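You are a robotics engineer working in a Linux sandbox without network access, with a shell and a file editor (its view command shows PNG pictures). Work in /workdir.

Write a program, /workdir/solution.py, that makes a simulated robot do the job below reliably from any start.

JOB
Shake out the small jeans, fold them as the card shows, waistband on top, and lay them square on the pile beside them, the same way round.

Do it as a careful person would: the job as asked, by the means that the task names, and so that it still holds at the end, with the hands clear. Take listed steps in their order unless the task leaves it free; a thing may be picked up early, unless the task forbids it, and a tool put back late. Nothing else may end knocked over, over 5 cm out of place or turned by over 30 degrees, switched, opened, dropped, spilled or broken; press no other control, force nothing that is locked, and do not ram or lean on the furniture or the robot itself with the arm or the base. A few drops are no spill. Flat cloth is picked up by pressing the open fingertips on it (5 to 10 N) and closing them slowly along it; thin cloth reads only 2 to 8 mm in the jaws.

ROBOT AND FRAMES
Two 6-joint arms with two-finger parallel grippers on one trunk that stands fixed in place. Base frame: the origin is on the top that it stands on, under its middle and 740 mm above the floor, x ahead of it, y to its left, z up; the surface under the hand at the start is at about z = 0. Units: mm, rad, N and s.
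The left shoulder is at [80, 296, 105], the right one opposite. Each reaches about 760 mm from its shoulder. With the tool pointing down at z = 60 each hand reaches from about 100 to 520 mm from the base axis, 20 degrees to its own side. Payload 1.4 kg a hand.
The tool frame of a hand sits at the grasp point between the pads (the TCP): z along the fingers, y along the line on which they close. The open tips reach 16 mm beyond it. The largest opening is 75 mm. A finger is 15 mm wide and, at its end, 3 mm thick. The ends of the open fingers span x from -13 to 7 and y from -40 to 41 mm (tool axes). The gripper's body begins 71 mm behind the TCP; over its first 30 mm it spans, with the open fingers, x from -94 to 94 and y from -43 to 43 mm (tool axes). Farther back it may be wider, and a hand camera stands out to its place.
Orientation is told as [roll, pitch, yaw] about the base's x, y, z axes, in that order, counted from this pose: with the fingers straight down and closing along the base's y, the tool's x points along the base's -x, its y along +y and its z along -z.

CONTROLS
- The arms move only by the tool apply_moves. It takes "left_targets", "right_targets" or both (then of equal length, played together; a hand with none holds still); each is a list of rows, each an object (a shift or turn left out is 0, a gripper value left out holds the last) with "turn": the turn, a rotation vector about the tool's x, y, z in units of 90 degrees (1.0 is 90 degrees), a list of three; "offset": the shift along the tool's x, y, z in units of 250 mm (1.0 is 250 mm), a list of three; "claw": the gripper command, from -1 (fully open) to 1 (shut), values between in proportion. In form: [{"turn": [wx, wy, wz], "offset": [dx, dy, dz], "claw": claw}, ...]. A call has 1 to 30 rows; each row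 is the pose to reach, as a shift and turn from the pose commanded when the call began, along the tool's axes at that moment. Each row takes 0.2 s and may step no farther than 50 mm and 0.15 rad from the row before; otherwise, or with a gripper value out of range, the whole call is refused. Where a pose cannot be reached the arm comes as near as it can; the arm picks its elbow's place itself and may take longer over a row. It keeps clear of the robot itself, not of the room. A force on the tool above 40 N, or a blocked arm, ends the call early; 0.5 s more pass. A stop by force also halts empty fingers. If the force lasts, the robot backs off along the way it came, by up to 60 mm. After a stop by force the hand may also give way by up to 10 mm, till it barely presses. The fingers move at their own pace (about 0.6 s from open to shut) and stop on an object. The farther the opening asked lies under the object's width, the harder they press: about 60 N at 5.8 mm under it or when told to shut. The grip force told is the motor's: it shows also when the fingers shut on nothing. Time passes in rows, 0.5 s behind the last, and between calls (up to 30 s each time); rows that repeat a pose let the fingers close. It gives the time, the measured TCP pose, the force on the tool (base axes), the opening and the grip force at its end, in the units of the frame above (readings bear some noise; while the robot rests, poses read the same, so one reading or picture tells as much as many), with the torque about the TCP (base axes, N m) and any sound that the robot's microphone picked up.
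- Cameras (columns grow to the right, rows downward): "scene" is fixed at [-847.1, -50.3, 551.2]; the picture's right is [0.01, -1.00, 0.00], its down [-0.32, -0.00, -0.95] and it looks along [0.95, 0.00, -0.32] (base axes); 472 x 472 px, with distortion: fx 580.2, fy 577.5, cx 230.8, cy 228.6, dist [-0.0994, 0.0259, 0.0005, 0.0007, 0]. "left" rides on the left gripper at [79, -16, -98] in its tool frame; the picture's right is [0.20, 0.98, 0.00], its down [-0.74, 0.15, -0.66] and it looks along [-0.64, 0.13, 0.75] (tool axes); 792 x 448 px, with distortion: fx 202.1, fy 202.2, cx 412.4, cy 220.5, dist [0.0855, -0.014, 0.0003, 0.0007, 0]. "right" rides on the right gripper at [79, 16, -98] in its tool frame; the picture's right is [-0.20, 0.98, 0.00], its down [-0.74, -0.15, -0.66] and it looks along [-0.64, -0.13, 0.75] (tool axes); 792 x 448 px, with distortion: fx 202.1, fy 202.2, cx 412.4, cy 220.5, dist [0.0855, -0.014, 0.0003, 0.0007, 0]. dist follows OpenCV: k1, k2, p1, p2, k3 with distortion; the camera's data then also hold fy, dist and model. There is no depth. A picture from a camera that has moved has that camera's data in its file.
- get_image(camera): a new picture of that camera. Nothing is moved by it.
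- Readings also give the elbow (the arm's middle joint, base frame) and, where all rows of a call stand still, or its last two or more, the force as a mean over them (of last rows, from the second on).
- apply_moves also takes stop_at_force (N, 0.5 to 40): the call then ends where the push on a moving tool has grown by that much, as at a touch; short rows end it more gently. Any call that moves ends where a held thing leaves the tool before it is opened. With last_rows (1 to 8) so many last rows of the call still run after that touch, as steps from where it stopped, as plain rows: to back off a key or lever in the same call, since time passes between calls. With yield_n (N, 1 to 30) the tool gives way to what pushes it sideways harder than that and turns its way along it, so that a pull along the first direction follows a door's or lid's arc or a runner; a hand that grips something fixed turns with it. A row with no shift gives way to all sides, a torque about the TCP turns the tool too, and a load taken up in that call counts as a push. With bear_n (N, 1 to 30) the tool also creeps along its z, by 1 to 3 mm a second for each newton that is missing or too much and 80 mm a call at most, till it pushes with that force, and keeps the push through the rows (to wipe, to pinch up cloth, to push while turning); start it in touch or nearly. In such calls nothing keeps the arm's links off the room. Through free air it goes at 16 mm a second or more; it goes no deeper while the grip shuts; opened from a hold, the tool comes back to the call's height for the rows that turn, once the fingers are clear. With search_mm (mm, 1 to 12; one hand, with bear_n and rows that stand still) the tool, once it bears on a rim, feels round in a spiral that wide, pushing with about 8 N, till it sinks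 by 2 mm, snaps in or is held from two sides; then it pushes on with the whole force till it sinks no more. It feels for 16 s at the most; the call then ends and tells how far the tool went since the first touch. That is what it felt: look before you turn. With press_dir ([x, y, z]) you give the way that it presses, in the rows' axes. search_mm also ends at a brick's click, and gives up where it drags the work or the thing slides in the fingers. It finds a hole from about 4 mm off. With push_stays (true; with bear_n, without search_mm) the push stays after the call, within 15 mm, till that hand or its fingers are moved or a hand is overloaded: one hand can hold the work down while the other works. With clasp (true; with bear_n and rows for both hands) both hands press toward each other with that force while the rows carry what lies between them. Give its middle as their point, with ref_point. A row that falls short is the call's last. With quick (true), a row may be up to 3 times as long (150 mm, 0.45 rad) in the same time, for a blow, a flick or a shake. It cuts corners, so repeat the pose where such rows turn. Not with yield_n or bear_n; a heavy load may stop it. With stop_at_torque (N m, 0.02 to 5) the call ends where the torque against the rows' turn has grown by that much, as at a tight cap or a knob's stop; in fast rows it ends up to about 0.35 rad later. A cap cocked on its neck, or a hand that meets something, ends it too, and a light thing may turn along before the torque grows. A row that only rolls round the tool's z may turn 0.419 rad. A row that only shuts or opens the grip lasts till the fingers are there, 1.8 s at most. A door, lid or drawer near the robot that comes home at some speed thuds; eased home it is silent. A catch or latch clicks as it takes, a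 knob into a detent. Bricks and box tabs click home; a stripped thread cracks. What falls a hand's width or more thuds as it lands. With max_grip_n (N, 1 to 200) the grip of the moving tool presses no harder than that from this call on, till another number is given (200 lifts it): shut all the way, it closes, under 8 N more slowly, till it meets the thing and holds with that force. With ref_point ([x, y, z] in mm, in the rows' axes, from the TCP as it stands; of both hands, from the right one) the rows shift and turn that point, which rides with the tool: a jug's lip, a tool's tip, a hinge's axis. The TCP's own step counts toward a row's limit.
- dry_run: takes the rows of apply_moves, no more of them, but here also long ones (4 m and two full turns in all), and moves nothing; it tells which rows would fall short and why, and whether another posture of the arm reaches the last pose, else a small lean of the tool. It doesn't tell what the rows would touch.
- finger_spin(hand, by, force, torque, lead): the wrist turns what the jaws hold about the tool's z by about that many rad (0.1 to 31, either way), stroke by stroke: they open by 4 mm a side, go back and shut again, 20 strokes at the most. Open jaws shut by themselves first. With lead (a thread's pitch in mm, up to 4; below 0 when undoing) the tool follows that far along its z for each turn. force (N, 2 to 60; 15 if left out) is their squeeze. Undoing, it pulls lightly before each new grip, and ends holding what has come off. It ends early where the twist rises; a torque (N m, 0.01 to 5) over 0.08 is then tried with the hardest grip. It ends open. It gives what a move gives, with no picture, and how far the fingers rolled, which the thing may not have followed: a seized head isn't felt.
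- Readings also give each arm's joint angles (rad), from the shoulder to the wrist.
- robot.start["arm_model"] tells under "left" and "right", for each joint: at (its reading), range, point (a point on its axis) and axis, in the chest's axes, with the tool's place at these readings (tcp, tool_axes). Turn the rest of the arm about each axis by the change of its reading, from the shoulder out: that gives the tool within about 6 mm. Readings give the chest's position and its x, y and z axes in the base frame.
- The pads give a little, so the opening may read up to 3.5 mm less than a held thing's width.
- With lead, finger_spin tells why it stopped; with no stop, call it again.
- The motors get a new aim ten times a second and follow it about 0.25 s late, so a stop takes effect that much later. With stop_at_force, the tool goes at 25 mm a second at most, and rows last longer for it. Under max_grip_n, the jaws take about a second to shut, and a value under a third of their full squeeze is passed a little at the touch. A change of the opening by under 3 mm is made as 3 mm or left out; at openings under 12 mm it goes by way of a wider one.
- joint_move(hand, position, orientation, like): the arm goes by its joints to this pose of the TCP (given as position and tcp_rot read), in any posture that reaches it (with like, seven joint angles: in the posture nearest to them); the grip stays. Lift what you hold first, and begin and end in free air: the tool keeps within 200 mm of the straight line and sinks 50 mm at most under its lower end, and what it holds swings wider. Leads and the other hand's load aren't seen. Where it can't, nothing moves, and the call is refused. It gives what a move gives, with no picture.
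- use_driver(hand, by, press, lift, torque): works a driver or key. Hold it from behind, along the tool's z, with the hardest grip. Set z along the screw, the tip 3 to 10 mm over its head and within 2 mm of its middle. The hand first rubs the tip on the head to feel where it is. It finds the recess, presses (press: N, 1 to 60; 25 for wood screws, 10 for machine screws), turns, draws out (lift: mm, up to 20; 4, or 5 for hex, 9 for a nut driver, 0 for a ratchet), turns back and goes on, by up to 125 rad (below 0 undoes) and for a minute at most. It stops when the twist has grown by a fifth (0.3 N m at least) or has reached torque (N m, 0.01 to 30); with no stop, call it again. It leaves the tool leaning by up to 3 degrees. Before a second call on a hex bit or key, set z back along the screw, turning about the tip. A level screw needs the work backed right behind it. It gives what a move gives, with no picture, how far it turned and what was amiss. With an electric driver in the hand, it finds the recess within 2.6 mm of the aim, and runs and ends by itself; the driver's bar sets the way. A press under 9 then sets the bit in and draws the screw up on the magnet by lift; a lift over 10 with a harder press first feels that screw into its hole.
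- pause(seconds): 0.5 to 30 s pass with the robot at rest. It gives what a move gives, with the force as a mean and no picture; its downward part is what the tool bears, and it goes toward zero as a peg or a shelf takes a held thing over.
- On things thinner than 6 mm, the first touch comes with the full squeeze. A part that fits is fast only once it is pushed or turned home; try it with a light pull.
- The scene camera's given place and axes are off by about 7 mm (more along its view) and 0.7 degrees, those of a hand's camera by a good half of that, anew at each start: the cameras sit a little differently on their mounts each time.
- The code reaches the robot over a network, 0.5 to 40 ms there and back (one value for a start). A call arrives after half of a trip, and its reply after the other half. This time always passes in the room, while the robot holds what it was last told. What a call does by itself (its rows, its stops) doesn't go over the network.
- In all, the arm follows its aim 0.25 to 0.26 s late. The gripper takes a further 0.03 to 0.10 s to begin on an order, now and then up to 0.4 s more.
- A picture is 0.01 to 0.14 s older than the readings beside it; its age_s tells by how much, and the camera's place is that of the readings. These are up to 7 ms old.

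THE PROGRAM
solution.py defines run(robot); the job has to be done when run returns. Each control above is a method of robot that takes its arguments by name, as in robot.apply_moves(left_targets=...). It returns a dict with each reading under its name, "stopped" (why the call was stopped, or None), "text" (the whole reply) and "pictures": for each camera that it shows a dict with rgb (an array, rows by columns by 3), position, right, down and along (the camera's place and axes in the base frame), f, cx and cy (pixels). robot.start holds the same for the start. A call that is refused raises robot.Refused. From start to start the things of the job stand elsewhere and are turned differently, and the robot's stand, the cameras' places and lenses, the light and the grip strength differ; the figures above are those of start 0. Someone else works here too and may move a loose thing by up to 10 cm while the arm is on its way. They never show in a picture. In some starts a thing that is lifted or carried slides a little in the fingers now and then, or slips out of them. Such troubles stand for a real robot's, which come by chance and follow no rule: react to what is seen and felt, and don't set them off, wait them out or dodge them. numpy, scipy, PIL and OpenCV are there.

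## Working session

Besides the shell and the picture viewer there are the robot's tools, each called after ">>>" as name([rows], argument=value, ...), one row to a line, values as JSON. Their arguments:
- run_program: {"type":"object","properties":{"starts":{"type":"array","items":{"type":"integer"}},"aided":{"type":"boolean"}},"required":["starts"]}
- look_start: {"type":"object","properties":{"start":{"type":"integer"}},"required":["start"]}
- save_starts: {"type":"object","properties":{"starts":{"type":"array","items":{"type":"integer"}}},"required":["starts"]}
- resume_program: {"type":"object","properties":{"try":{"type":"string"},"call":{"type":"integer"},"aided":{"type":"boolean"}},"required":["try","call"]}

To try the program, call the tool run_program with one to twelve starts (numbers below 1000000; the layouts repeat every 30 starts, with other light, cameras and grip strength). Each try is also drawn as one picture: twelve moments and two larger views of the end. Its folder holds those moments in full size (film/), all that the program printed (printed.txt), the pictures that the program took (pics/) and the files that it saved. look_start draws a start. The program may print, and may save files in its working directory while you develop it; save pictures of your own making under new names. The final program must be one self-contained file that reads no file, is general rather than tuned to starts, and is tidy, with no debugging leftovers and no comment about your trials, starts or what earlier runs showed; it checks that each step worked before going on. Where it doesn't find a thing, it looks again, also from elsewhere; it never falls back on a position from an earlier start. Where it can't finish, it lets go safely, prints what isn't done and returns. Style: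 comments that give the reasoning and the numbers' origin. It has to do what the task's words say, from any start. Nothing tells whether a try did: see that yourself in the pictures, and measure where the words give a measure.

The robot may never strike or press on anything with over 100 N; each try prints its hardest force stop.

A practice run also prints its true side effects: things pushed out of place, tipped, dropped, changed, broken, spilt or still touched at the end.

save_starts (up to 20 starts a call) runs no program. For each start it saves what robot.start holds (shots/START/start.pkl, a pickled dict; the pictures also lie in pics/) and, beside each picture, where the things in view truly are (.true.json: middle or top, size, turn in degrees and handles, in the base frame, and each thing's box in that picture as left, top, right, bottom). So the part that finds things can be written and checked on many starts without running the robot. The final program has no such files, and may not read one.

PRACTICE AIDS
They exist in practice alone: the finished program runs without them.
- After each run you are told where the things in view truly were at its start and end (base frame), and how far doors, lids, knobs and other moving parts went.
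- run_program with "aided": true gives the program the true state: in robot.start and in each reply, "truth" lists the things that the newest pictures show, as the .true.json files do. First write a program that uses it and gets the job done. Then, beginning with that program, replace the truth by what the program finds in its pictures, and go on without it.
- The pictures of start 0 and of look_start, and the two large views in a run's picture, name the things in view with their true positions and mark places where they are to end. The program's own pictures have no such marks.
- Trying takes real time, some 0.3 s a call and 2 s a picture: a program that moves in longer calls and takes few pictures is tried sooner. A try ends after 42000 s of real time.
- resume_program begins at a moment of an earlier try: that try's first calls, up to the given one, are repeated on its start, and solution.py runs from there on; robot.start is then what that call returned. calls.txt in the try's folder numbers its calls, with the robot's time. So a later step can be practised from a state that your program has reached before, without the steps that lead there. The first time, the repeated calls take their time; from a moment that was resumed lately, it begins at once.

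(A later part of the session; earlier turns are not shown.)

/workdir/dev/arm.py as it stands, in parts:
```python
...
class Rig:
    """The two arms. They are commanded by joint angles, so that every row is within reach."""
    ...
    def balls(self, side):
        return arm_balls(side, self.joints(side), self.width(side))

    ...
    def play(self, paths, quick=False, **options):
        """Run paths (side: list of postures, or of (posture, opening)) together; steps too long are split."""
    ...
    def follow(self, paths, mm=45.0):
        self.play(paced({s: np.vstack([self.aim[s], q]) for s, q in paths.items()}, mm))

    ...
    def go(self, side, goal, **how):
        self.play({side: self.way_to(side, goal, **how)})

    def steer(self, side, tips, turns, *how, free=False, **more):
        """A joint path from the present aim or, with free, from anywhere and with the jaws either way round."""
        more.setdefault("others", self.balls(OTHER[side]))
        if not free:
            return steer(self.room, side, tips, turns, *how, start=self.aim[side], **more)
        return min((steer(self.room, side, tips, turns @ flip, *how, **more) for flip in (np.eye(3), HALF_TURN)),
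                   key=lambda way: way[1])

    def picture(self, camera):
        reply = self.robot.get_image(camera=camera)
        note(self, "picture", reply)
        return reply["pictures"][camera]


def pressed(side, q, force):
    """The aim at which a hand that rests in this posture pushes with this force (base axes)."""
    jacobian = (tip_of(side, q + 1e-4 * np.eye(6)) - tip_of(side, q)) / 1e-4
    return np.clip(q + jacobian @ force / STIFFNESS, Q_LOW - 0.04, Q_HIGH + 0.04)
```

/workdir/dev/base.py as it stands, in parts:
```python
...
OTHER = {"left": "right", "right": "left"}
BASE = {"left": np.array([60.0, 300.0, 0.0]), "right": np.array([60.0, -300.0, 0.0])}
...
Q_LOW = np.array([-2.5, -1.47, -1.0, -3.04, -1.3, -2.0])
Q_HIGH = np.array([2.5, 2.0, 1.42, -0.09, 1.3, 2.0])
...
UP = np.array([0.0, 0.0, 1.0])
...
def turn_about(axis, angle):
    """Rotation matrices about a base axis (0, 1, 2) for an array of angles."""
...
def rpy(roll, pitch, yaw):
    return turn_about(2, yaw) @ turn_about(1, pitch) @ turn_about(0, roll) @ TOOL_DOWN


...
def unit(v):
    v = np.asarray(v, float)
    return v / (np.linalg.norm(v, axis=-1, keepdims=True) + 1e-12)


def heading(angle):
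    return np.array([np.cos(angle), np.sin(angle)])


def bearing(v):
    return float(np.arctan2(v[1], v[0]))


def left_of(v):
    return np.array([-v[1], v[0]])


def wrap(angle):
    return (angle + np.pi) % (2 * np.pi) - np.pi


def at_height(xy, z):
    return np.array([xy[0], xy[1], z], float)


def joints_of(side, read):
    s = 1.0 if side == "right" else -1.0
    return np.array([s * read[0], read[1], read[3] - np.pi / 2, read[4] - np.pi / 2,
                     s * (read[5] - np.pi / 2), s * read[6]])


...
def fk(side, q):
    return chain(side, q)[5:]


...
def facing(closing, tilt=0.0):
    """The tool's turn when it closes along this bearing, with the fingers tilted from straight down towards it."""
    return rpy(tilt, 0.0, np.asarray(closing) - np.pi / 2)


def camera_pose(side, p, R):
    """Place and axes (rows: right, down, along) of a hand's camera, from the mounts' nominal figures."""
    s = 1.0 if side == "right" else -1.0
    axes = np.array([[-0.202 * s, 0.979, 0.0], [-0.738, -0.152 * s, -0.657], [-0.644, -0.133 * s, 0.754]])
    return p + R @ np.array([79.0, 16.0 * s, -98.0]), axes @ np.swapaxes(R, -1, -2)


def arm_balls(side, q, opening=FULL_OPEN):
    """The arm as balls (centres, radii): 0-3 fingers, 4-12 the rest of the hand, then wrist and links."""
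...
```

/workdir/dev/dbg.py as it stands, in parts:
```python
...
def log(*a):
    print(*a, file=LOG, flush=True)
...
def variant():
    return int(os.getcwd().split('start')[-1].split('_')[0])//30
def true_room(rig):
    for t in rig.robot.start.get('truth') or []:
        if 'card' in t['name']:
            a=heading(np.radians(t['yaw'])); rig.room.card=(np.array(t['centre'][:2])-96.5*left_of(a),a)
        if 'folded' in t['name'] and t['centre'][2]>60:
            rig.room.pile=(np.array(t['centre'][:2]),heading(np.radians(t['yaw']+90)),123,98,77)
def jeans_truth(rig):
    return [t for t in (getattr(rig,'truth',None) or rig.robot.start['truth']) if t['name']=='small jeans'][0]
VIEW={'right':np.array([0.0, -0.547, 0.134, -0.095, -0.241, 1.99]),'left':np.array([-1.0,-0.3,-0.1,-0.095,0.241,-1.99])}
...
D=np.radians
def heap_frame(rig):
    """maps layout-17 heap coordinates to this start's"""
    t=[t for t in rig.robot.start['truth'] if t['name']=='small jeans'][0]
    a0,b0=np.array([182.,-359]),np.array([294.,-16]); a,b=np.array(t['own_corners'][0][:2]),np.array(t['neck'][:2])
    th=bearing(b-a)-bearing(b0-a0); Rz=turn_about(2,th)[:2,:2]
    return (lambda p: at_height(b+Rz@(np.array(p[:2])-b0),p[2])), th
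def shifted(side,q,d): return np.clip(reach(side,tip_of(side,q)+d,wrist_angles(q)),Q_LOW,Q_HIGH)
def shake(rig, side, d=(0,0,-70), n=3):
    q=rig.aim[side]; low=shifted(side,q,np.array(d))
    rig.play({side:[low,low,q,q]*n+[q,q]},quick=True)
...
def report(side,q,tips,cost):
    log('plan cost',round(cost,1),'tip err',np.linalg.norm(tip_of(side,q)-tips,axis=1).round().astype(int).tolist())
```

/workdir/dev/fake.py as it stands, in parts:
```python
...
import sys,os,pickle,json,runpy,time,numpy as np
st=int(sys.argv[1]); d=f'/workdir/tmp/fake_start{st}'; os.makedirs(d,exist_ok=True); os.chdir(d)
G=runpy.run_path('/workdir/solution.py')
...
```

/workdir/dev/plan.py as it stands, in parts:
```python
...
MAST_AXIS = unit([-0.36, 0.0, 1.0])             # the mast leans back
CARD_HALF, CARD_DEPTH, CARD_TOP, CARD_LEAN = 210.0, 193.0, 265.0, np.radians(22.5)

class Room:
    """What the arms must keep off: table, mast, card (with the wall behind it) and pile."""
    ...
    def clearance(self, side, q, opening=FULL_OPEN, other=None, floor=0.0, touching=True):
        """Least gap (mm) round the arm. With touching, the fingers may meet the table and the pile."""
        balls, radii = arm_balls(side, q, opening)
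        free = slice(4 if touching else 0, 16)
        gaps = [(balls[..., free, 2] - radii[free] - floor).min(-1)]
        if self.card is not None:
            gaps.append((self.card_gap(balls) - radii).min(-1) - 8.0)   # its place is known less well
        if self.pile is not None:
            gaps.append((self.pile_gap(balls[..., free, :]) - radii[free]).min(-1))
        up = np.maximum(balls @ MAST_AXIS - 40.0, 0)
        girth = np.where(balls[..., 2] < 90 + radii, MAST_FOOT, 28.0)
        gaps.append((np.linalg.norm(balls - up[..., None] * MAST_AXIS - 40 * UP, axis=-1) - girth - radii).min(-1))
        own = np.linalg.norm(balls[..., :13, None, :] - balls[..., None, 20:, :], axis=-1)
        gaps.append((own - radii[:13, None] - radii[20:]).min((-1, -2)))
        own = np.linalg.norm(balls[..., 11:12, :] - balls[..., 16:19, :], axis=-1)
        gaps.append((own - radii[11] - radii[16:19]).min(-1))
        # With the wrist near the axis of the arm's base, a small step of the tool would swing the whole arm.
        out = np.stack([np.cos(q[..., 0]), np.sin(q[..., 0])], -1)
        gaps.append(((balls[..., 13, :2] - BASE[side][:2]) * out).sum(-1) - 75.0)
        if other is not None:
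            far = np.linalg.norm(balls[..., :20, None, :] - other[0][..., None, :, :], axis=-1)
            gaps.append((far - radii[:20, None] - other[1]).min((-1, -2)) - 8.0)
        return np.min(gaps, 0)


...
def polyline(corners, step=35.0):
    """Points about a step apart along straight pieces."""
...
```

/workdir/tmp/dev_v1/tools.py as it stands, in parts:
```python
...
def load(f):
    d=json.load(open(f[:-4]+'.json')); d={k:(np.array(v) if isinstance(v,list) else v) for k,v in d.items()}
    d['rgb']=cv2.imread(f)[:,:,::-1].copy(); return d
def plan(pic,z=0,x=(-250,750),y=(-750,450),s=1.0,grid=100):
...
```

```bash
cd /workdir && cat > dev/crops.py <<'E'
# crops.py RUN cam "i,j,k" x0,y0,x1,y1 scale starts... : rows = starts, columns = pictures
import sys,glob,cv2,numpy as np,os
run,cam,idx,box,sc=sys.argv[1:6]; x0,y0,x1,y1=map(int,box.split(',')); sc=float(sc); rows=[]
for s in sys.argv[6:]:
    fs=sorted(glob.glob(f'/workdir/runs/{run}_start{s}/pics/*_{cam}.png'))[1:]; r=[]
    for i in map(int,idx.split(',')):
        im=cv2.imread(fs[i])[y0:y1,x0:x1] if -len(fs)<=i<len(fs) else np.zeros((y1-y0,x1-x0,3),np.uint8)
        im=cv2.resize(im,None,fx=sc,fy=sc,interpolation=cv2.INTER_AREA if sc<1 else cv2.INTER_CUBIC); cv2.putText(im,f'{s}:{i}',(3,14),0,.5,(0,0,255),1); r.append(im)
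    rows.append(np.hstack(r))
k=int(os.environ.get('K',1))
while len(rows)%k: rows.append(rows[0]*0)
cv2.imwrite('/workdir/tmp/'+os.environ.get('O','a')+'.png',np.vstack([np.hstack(rows[i:i+k]) for i in range(0,len(rows),k)]))
E
python3 dev/crops.py 009 right 1,2,3,4,5 250,90,570,310 0.8 12 42 72 132 162 222; for s in 12 42 72 102 132 162 192 222 252 282 312 342; do echo $s $(grep " move" runs/009_start$s/log.txt | sed -n '2,5p' | sed 's/.*| r tip//; s/F \[[^,]*,[^,]*,/Fz/' | cut -c1-50| tr '\n' '|'); done; grep "hem mid" runs/009_start12/log.txt
```

```text
12 [267, -371, 2] Fz 7.3] w 74.9 | [262, -364, 2] Fz 5.5] w 7.7 | [238, -299, 80] Fz -0.4] w 7.1 | [198, -183, 26] Fz -0.3] w 7.1 |
42 [270, -384, 2] Fz 9.5] w 50.0 | [266, -380, 2] Fz 6.1] w 3.8 | [242, -310, 81] Fz 0.7] w 3.8 | [201, -195, 26] Fz 0.4] w 3.5 |
72 [273, -390, 2] Fz 9.5] w 34.9 | [271, -386, 2] Fz 6.2] w 6.3 | [245, -319, 82] Fz -0.5] w 5.8 | [204, -201, 26] Fz 0.0] w 3.9 |
102 [262, -366, 2] Fz 9.4] w 50.1 | [263, -366, 3] Fz 8.4] w 4.8 | [237, -294, 81] Fz -0.7] w 4.8 | [195, -179, 26] Fz -0.4] w 4.5 |
132 [274, -397, 2] Fz 4.9] w 74.9 | [269, -391, 3] Fz 8.8] w 4.4 | [245, -325, 82] Fz -0.5] w 4.2 | [207, -212, 26] Fz -0.9] w 4.2 |
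162 [271, -396, 2] Fz 8.7] w 49.9 | [268, -391, 2] Fz 5.5] w 2.7 | [245, -321, 84] Fz -0.5] w 2.7 | [204, -203, 29] Fz -0.2] w 2.3 |
192 [269, -385, 2] Fz 8.0] w 49.9 | [269, -394, 3] Fz 8.8] w 4.3 | [251, -333, 84] Fz -2.0] w 4.3 | [210, -217, 25] Fz 1.1] w 4.2 |
222 [271, -392, 18] Fz 13.0] w 50.0 | [271, -386, 12] Fz 2.3] w 25.5 stopped in row 4 (|
252 [275, -402, 13] Fz 13.6] w 30.7 | [272, -397, 13] Fz -1.6] w 24.9 stopped in row 2 |
282 [273, -387, 6] Fz 8.8] w 49.8 | [276, -399, 2] Fz 8.8] w 8.3 | [254, -335, 84] Fz 0.0] w 1.7 | [210, -219, 26] Fz 0.1] w 1.7 |
312 [266, -371, 2] Fz 8.1] w 74.8 | [256, -341, 2] Fz 4.3] w 7.6 | [224, -263, 83] Fz -1.1] w 7.3 | [184, -151, 28] Fz 1.1] w 6.2 |
342 [265, -371, 2] Fz 7.9] w 75.0 | [267, -394, 2] Fz 8.2] w 4.8 | [248, -335, 82] Fz -1.2] w 4.2 | [212, -217, 26] Fz -0.1] w 4.2 |
hem mid [ 274.31328368 -400.68502622    0.        ] d [-0.33166309  0.9433979   0.        ] grip [ 264.52922241 -372.85478825    3.        ] end [ 198.19660362 -184.17520885   25.        ]
```

View /workdir/tmp/a.png

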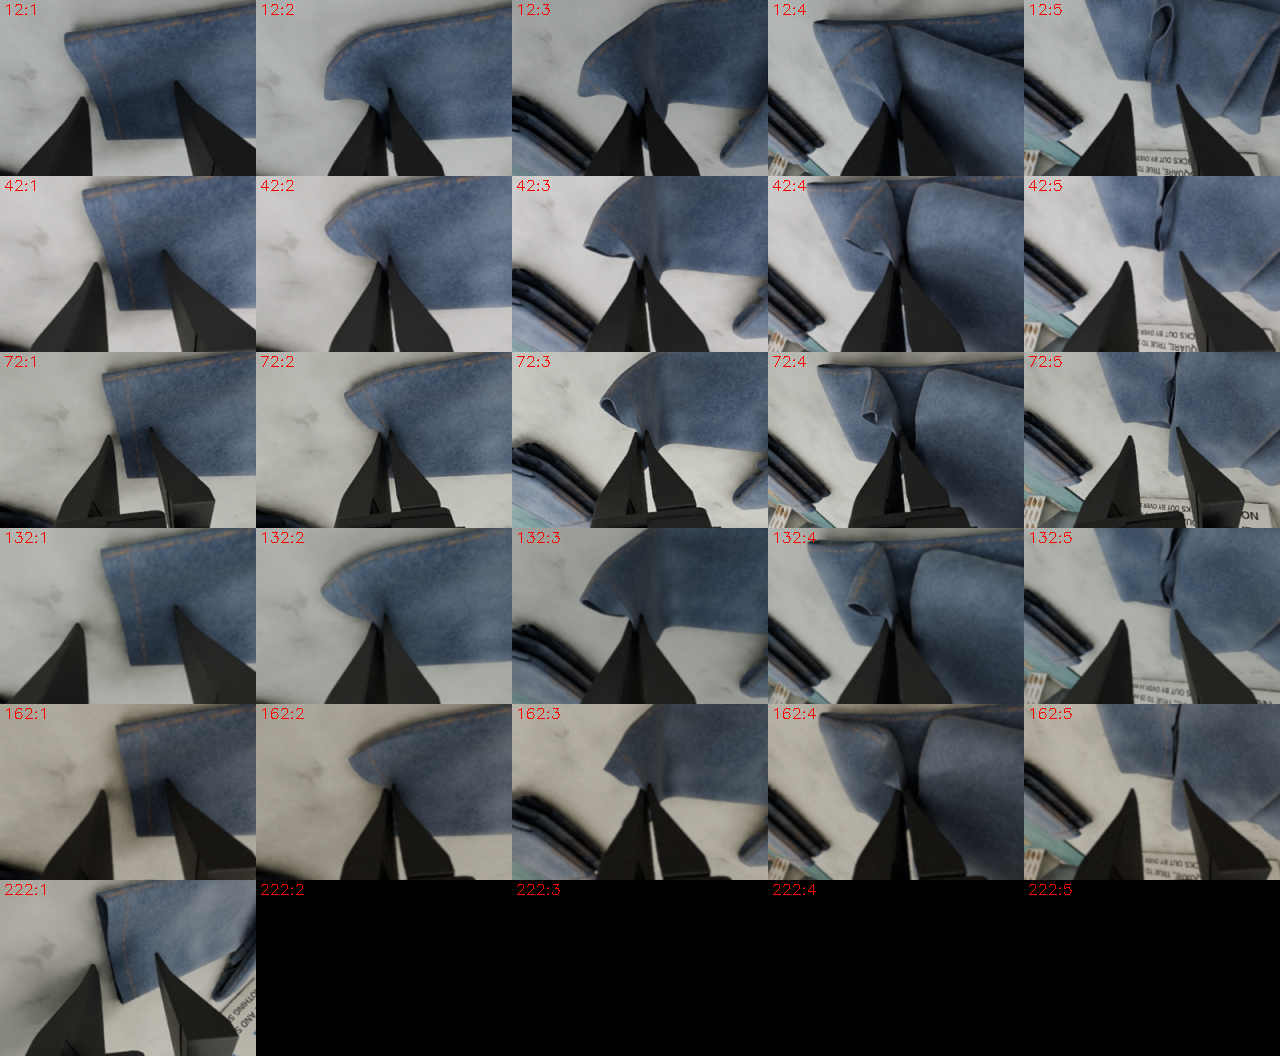

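```bash
cd /workdir
cat >> dev/dbg.py <<'E'
def pinch(rig, side, q, opening=75., force=7.):
    """q[0] contact, q[1], q[2] above it"""
    rig.go(side,q[2],opening=opening,floor=70)
    P=pressed(side,q[0],-force*UP)
    rig.play({side:[q[1],shifted(side,q[0],10*UP),q[0],P,P]+[(P,w) for w in np.linspace(opening,0,7)[1:]]+[P]})
def let_go(rig, side, q, w=40):
    rig.play({side:[(rig.aim[side],w)]*3+list(q)})
def hang_lay(rig, side, g, inward, top, end, mode, opening=75., shakes=3, pics=True):
    """inward: bearing from the grip into the cloth; mode: 'edge' (closing along inward) or 'ridge'"""
    g,top,end=[np.array(x,float) for x in (g,top,end)]
    up=np.vstack([g,g+40*UP,polyline([g+85*UP,at_height((g[:2]+top[:2])/2,0.7*top[2]),top],55)]); down=polyline([top,end],55)[1:]
    away=unit(end[:2]-top[:2]); tips=np.vstack([up,down,end+at_height(away*15,40),end+at_height(away*25,95)])
    trail=bearing(-away); nu=len(up); n=len(tips); best=None
    k=np.clip((np.arange(n)-2)/(nu-3),0,1)
    for extra in (0,1):
        goal=trail if mode=='edge' else bearing(left_of(away))+np.pi
        t=wrap(goal-inward); t-=extra*2*np.pi*np.sign(t)
        if abs(t)>4.2: continue
        az=inward+t*k; W=np.zeros((n,3))
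        if mode=='edge':
            tilt=np.r_[D(40)*k[:nu],np.full(n-nu,D(40))]; turns=facing(az,tilt); W[:]=[3,.1,.2]; W[3:nu-2]=[.5,.1,.2]; W[-4:]=[6,.5,.5]
        else:
            lean=np.r_[D(90)*k[:nu],np.linspace(D(90),D(50),n-nu-2),D(50),D(50)]
            turns=turn_about(2,az)@turn_about(1,lean)@rpy(0,0,0); W[:]=[1,3,1]; W[3:nu-2]=[.3,.5,.3]
        W[:2]=30; S=np.full(n,12.); S[:2]=1; S[-3]=3; S[nu-1]=6
        q,c=rig.steer(side,tips,turns,W,S,free=True)
        if best is None or c<best[1]: best=q,c,turns
    q,c,turns=best; report(side,q,tips,c)
    R=fk(side,q)[1]; log('top z',R[nu-1][:,2].round(2),'x',R[nu-1][:,0].round(2),'end z',R[-3][:,2].round(2),'x',R[-3][:,0].round(2))
    pinch(rig,side,q,opening)
    rig.follow({side:q[:nu]})
    if shakes: shake(rig,side,n=shakes)
    if pics: rig.picture('scene'); rig.picture(OTHER[side])
    rig.follow({side:q[nu:-2]},40)
    let_go(rig,side,q[-2:])
def fold_over(rig, side, g, inward, end, opening=50., height=None):
    g,end=np.array(g,float),np.array(end,float); span=np.linalg.norm((end-g)[:2]); height=height or .4*span
    k=np.linspace(0,np.pi,max(int(span/35),5)+1)[1:,None]
    arc=g+(end-g)*(1-np.cos(k))/2+UP*height*np.sin(k); d=at_height(unit((end-g)[:2]),0)
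    tips=np.vstack([g+85*UP,g+40*UP,g,arc,end+d*15+40*UP,end+d*25+90*UP]); n=len(tips)
    tl=np.r_[0,0,0,-D(35)*k[:,0]/np.pi,-D(35),-D(35)]; W=np.array([[30.]*3]*3+[[10,.5,.5]]*(n-3)); W[0]=3
    q,c=rig.steer(side,tips,facing(inward,tl),W,free=True); report(side,q,tips,c)
    pinch(rig,side,q[2::-1],opening); rig.follow({side:q[2:-2]},35); let_go(rig,side,q[-2:])
def waist_truth(rig):
    t=jeans_truth(rig); c1,c2=[np.array(c[:2]) for c in t['own_corners'][2:]]; neck=np.array(t['neck'][:2])
    w=unit(c2-c1); n=left_of(w)
    if n@(np.array(t['centre'][:2])-(c1+c2)/2)<0: n=-n
    return c1,c2,neck,w,n
LOOK=np.array([-0.9,-0.35,0.3,-0.9,0,0])
E
cat > dev/e7.py <<'E'

def look(rig,q0=0.0):
    rig.go('right',VIEW['right']+[q0,0,0,0,0,0]); rig.picture('right')
def run(robot):
    rig = Rig(robot); true_room(rig); V=variant()%12; side='right'
    rig.go('left', np.array([-0.5,-0.9,0.3,-0.75,0,0]))
    H,th=heap_frame(rig)
    hang_lay(rig,side,H([315,-100,6]),th+np.pi/2,H([220,-60,635]),[370,-360,30],'edge',pics=False); look(rig,0.2)
    c1,c2,neck,w,n=waist_truth(rig)
    hang_lay(rig,side,at_height(c2-w*[30,55][V%2]+n*15,5),bearing(n),[150,0,640],[320,-330,25],'edge',60.); look(rig,-0.2)
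    c1,c2,neck,w,n=waist_truth(rig); span=np.linalg.norm(c1-c2); log('span',span)
    TOP,END=[105,55,645],[375,-400,25]
    if span>150 and V//2%2:
        hang_lay(rig,side,at_height((c1+c2)/2+n*22,4),bearing(n),TOP,END,'ridge')
    else:
        if span>150:
            if np.linalg.norm(c1-BASE[side][:2])<np.linalg.norm(c2-BASE[side][:2]): c1,c2,w=c2,c1,-w
            fold_over(rig,side,at_height(c1+w*14+n*22,4),bearing(w),at_height(c2-w*22+n*22,22)); look(rig,-0.2)
        t=jeans_truth(rig); c=np.mean(t['own_corners'][2:],0)[:2]; neck=np.array(t['neck'][:2]); n=left_of(unit(c-neck))
        if n@(np.array(t['centre'][:2])-c)<0: n=-n
        hang_lay(rig,side,at_height((c+neck)/2+n*20,5),bearing(n),TOP,END,'edge')
    look(rig,0.15); rig.picture('scene')
E
dev/mk.sh base.py plan.py arm.py vis.py dbg.py e7.py; for s in 0 31 62 93; do python3 dev/fake.py $s 2>&1 | tail -3; echo $s; grep -h "plan cost\|reach\|top z" tmp/fake_start$s/log.txt | cut -c1-160 ; done
```

```text
0
1 move t 2.7 wall 0 | l tip [255, 194, 358] F [0.5, 0.1, -0.2] w 75.0 | r tip [395, -296, 106] F [0.2, 0.3, -0.4] w 75.1   reach left 9 -0.05 reach left 10 -0.1
plan cost 28.3 tip err [0, 0, 0, 0, 0, 0, 0, 0, 0, 0, 0, 1, 1, 2, 2, 2, 2, 2, 1, 1, 1, 0, 0, 0, 0, 0, 1]
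top z [0.14 0.99 0.08] x [-0.98  0.15 -0.12] end z [-0.09  0.16 -0.98] x [-0.87 -0.5  -0.  ]
plan cost 22.4 tip err [0, 0, 0, 0, 0, 0, 0, 0, 0, 1, 1, 0, 1, 1, 1, 1, 1, 1, 2, 2, 1, 1, 1, 0, 0, 0, 0, 0, 1]
top z [-0.21  0.97  0.13] x [-0.97 -0.2  -0.11] end z [-0.11  0.22 -0.97] x [-0.87 -0.49 -0.01]
plan cost 21.2 tip err [0, 0, 0, 0, 0, 0, 0, 0, 0, 0, 0, 0, 0, 1, 0, 0, 1, 1, 2, 2, 2, 1, 1, 1, 0, 0, 0, 0, 1, 0, 1]
top z [-0.34  0.92  0.19] x [-0.94 -0.33 -0.06] end z [ 0.02  0.07 -1.  ] x [-0.86 -0.51 -0.05]
31
1 move t 2.7 wall 0 | l tip [255, 194, 358] F [0.2, 0.1, -0.6] w 75.0 | r tip [397, -297, 106] F [-0.1, 0.6, -0.6] w 75.1   reach left 9 -0.05 reach left 10 -0.
plan cost 32.9 tip err [0, 0, 0, 0, 0, 0, 0, 0, 0, 1, 1, 2, 1, 2, 3, 3, 2, 1, 1, 1, 1, 0, 0, 0, 1, 0, 1]
top z [0.23 0.97 0.07] x [-0.95  0.24 -0.2 ] end z [-0.13  0.21 -0.97] x [-0.84 -0.54 -0.01]
plan cost 21.3 tip err [0, 0, 0, 0, 0, 0, 0, 0, 0, 0, 0, 0, 1, 1, 1, 1, 1, 1, 2, 2, 1, 1, 1, 0, 0, 0, 0, 0, 1]
top z [-0.21  0.97  0.13] x [-0.98 -0.2  -0.1 ] end z [-0.22  0.38 -0.9 ] x [-0.89 -0.46  0.02]
plan cost 20.4 tip err [0, 0, 0, 0, 0, 0, 0, 0, 0, 0, 0, 0, 0, 0, 0, 0, 1, 1, 2, 2, 2, 1, 1, 1, 0, 0, 0, 0, 0, 0, 1]
top z [-0.34  0.92  0.19] x [-0.94 -0.33 -0.05] end z [-0.06  0.12 -0.99] x [-0.86 -0.52 -0.01]
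62
1 move t 1.9 wall 0 | l tip [255, 194, 358] F [0.1, 0.2, 1.0] w 75.0 | r tip [393, -296, 107] F [0.0, 0.4, 0.4] w 75.0   reach left 5 -0.05 reach left 6 -0.18
plan cost 27.8 tip err [0, 0, 0, 0, 0, 0, 0, 0, 0, 0, 0, 1, 1, 2, 2, 2, 3, 2, 1, 1, 1, 1, 0, 0, 0, 0, 0, 0]
top z [0.07 0.99 0.08] x [-0.99  0.08 -0.09] end z [-0.1   0.21 -0.97] x [-0.86 -0.51 -0.02]
plan cost 20.6 tip err [0, 0, 0, 0, 0, 0, 0, 0, 0, 0, 0, 0, 1, 1, 1, 1, 1, 1, 2, 2, 1, 1, 1, 0, 0, 0, 0, 0, 1]
top z [-0.21  0.97  0.13] x [-0.98 -0.2  -0.09] end z [-0.22  0.38 -0.9 ] x [-0.89 -0.46  0.02]
plan cost 20.2 tip err [0, 0, 0, 0, 0, 0, 0, 0, 0, 0, 0, 0, 0, 0, 0, 0, 1, 1, 2, 2, 2, 1, 1, 1, 0, 0, 0, 0, 0, 0, 1]
top z [-0.34  0.92  0.19] x [-0.94 -0.33 -0.05] end z [-0.06  0.12 -0.99] x [-0.86 -0.52 -0.01]
93
1 move t 2.7 wall 0 | l tip [255, 194, 358] F [-1.2, 0.2, 0.4] w 75.0 | r tip [395, -296, 106] F [0.9, -0.6, -0.2] w 75.1   reach left 9 -0.05 reach left 10 -0.
plan cost 35.1 tip err [0, 0, 0, 0, 0, 0, 0, 0, 0, 0, 0, 2, 1, 2, 2, 3, 2, 1, 1, 1, 1, 0, 0, 0, 0, 0, 1]
top z [0.35 0.93 0.07] x [-0.92  0.36 -0.16] end z [-0.13  0.23 -0.96] x [-0.86 -0.51 -0.  ]
plan cost 22.6 tip err [0, 0, 0, 0, 0, 0, 0, 0, 0, 0, 0, 0, 1, 1, 1, 1, 1, 1, 2, 2, 1, 1, 1, 0, 0, 0, 0, 0, 1]
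top z [-0.21  0.97  0.13] x [-0.98 -0.19 -0.1 ] end z [-0.22  0.38 -0.9 ] x [-0.89 -0.46  0.02]
plan cost 21.8 tip err [0, 0, 0, 0, 0, 0, 0, 0, 0, 0, 0, 0, 1, 1, 0, 0, 1, 1, 2, 2, 2, 1, 1, 1, 0, 0, 0, 0, 0, 0, 1]
top z [-0.34  0.92  0.19] x [-0.94 -0.33 -0.06] end z [-0.07  0.11 -0.99] x [-0.85 -0.52  0.  ]
```

```bash
cd /workdir && python3 - <<'E'
s=open('dev/plan.py').read()
s=s.replace('''        if self.pile is not None:
            gaps.append''','''        gaps.append((WALL - balls[..., :2] @ TO_WALL - radii).min(-1))
        if self.pile is not None:
            gaps.append''')
s=s.replace("CARD_HALF, CARD_DEPTH","TO_WALL, WALL = heading(np.pi / 4), 455.0\nCARD_HALF, CARD_DEPTH",1)
open('dev/plan.py','w').write(s)
E
cat > tmp/t.py <<'E'
exec(open('/workdir/dev/tools.py').read()); exec(open('/workdir/dev/plan.py').read())
room=Room(); room.card=(np.array([320.,-55]),heading(np.radians(-45)))
rng=np.random.default_rng(0)
q=Q_LOW+(Q_HIGH-Q_LOW)*rng.random((400000,6)); side='left'
p,R=fk(side,q); c,ax=camera_pose(side,p,R)
T=np.array([[120,40,20],[120,40,330],[120,40,640.]])
d=np.einsum('nij,nkj->nki',ax,T[None]-c[:,None]); x=d[...,0]/d[...,2]; y=d[...,1]/d[...,2]
ok=(d[...,2]>50).all(1)&(abs(x)<1.5).all(1)&(y>-.9).all(1)&(y<-.3).all(1)
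q,c=q[ok],c[ok]; b,r=arm_balls(side,q); far=(np.linalg.norm(b[...,:2]-[100,60],axis=-1)-r)[:,:20].min(1); g=room.clearance(side,q,floor=60,touching=False)
ok=g>20; i=np.argsort(-far[ok])[:6]
for k in i: print(q[ok][k],c[ok][k],far[ok][k])
E
python3 tmp/t.py
```

```text
(no output)
```

```bash
cd /workdir && sed -i "s/rig.go('left', np.array(\[-0.5,-0.9,0.3,-0.75,0,0\]))/rig.go('left', np.array([1.9,-0.4,0.5,-0.2,0,0]))/" dev/e7.py && sed -i "s/if pics: rig.picture('scene'); rig.picture(OTHER\[side\])/if pics: rig.picture('scene')/" dev/dbg.py && dev/mk.sh base.py plan.py arm.py vis.py dbg.py e7.py; for s in 0 31 62 93 124 155 186 217 248 279 310 341; do python3 dev/fake.py $s 2>&1 | tail -3; echo $s $(grep -h "plan cost\|reach" tmp/fake_start$s/log.txt | cut -c1-15) ; done; head -1 tmp/fake_start0/log.txt
```

```text
0 plan cost 28.3 plan cost 22.4 plan cost 21.2
31 plan cost 32.9 plan cost 21.3 plan cost 20.4
  File "/workdir/solution.py", line 398, in way_to
    raise Trouble("no free way for the %s arm" % side)
<run_path>.Trouble: no free way for the left arm
62
93 plan cost 35.1 plan cost 22.6 plan cost 21.8
124 plan cost 33.6 plan cost 21.2 plan cost 20.5
155 plan cost 28.9 plan cost 22.1 plan cost 20.8
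186 plan cost 39.6 plan cost 22.4 plan cost 21.2
217 plan cost 26.3 plan cost 21.2 plan cost 20.5
248 plan cost 32.4 plan cost 21.9 plan cost 20.2
  File "/workdir/solution.py", line 398, in way_to
    raise Trouble("no free way for the %s arm" % side)
<run_path>.Trouble: no free way for the left arm
279
  File "/workdir/solution.py", line 398, in way_to
    raise Trouble("no free way for the %s arm" % side)
<run_path>.Trouble: no free way for the left arm
310
341 plan cost 25.5 plan cost 21.2 plan cost 20.4
1 move t 3.9 wall 1 | l tip [12, 441, 124] F [0.5, 0.1, -0.2] w 75.0 | r tip [395, -296, 106] F [0.2, 0.3, -0.4] w 75.1 
```

```bash
cd /workdir && cat > tmp/t.py <<'E'
exec(open('/workdir/dev/tools.py').read()); exec(open('/workdir/dev/plan.py').read())
out=[]
for k in range(30):
    s=pickle.load(open(f'/workdir/shots/{k}/start.pkl','rb'))
    q=joints_of('left',s['left_joint angles']); b,r=arm_balls('left',q)
    T={}
    for c in('scene','left','right'):
        for t in json.load(open(f'shots/{k}/pics/000_{c}.true.json'))['things']: T[t['name']]=t
    t=T['jeans folding card']; d=heading(np.radians(t['yaw']))
    cv=max((np.array(t['centre'][:2])+i*210*d+96.5*left_of(d))@TO_WALL for i in(-1,1))
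    out.append((k,np.round(s['left_position']).astype(int).tolist(),int((b[:,:2]@TO_WALL+r).max()),int(cv)))
print(*out,sep='; ')
ims=[plan(load(f'shots/{k}/pics/000_{c}.png'),x=(-200,900),y=(-300,900),s=0.36) for k,c in((2,'scene'),(9,'scene'),(0,'scene'),(2,'left'),(9,'left'),(0,'left'))]
cv2.imwrite('tmp/a.png',np.vstack([np.hstack(ims[:3]),np.hstack(ims[3:])]))
E
python3 tmp/t.py
```

```text
(0, [297, 243, 133], 484, 434); (1, [298, 244, 150], 484, 434); (2, [299, 244, 179], 463, 450); (3, [297, 243, 137], 484, 391); (4, [294, 244, 146], 484, 448); (5, [297, 244, 136], 484, 455); (6, [298, 242, 122], 481, 432); (7, [298, 243, 122], 484, 400); (8, [297, 243, 126], 484, 457); (9, [300, 245, 293], 464, 458); (10, [299, 244, 178], 463, 470); (11, [295, 244, 147], 484, 403); (12, [297, 243, 136], 484, 472); (13, [297, 244, 140], 484, 460); (14, [297, 244, 128], 484, 426); (15, [299, 243, 292], 463, 444); (16, [298, 243, 120], 484, 466); (17, [297, 244, 124], 484, 450); (18, [298, 243, 119], 484, 470); (19, [297, 243, 128], 484, 429); (20, [298, 243, 122], 484, 416); (21, [298, 243, 125], 484, 384); (22, [297, 244, 132], 484, 422); (23, [297, 243, 128], 484, 455); (24, [297, 244, 128], 484, 411); (25, [298, 243, 120], 484, 463); (26, [297, 244, 130], 484, 448); (27, [300, 244, 180], 463, 455); (28, [297, 244, 142], 484, 454); (29, [298, 243, 131], 484, 425)
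```

View /workdir/tmp/a.png

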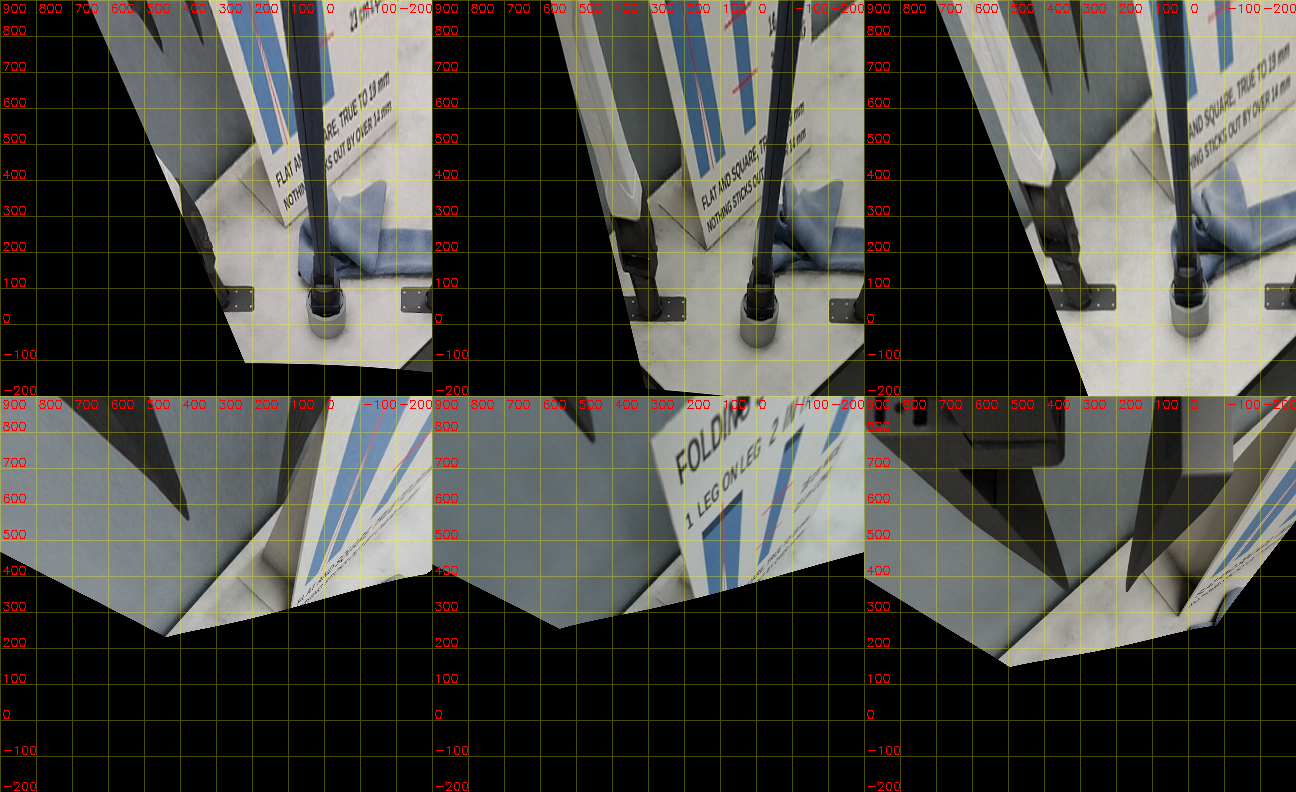

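```bash
cd /workdir && sed -i "s/heading(np.pi \/ 4), 455.0/heading(np.pi \/ 4), 490.0/" dev/plan.py && dev/mk.sh base.py plan.py arm.py vis.py dbg.py e7.py; for s in 62 279 310 15 27; do python3 dev/fake.py $s 2>&1 | tail -1; echo $s $(grep -h "plan cost\|reach" tmp/fake_start$s/log.txt | cut -c1-15) ; done
```

```text
62 plan cost 27.8 plan cost 20.6 plan cost 20.2
279 plan cost 36.2 plan cost 21.8 plan cost 20.7
310 plan cost 43.0 plan cost 22.4 plan cost 21.2
15 plan cost 25.6 plan cost 21.1 plan cost 20.8
27 plan cost 32.2 plan cost 21.4 plan cost 20.5
```

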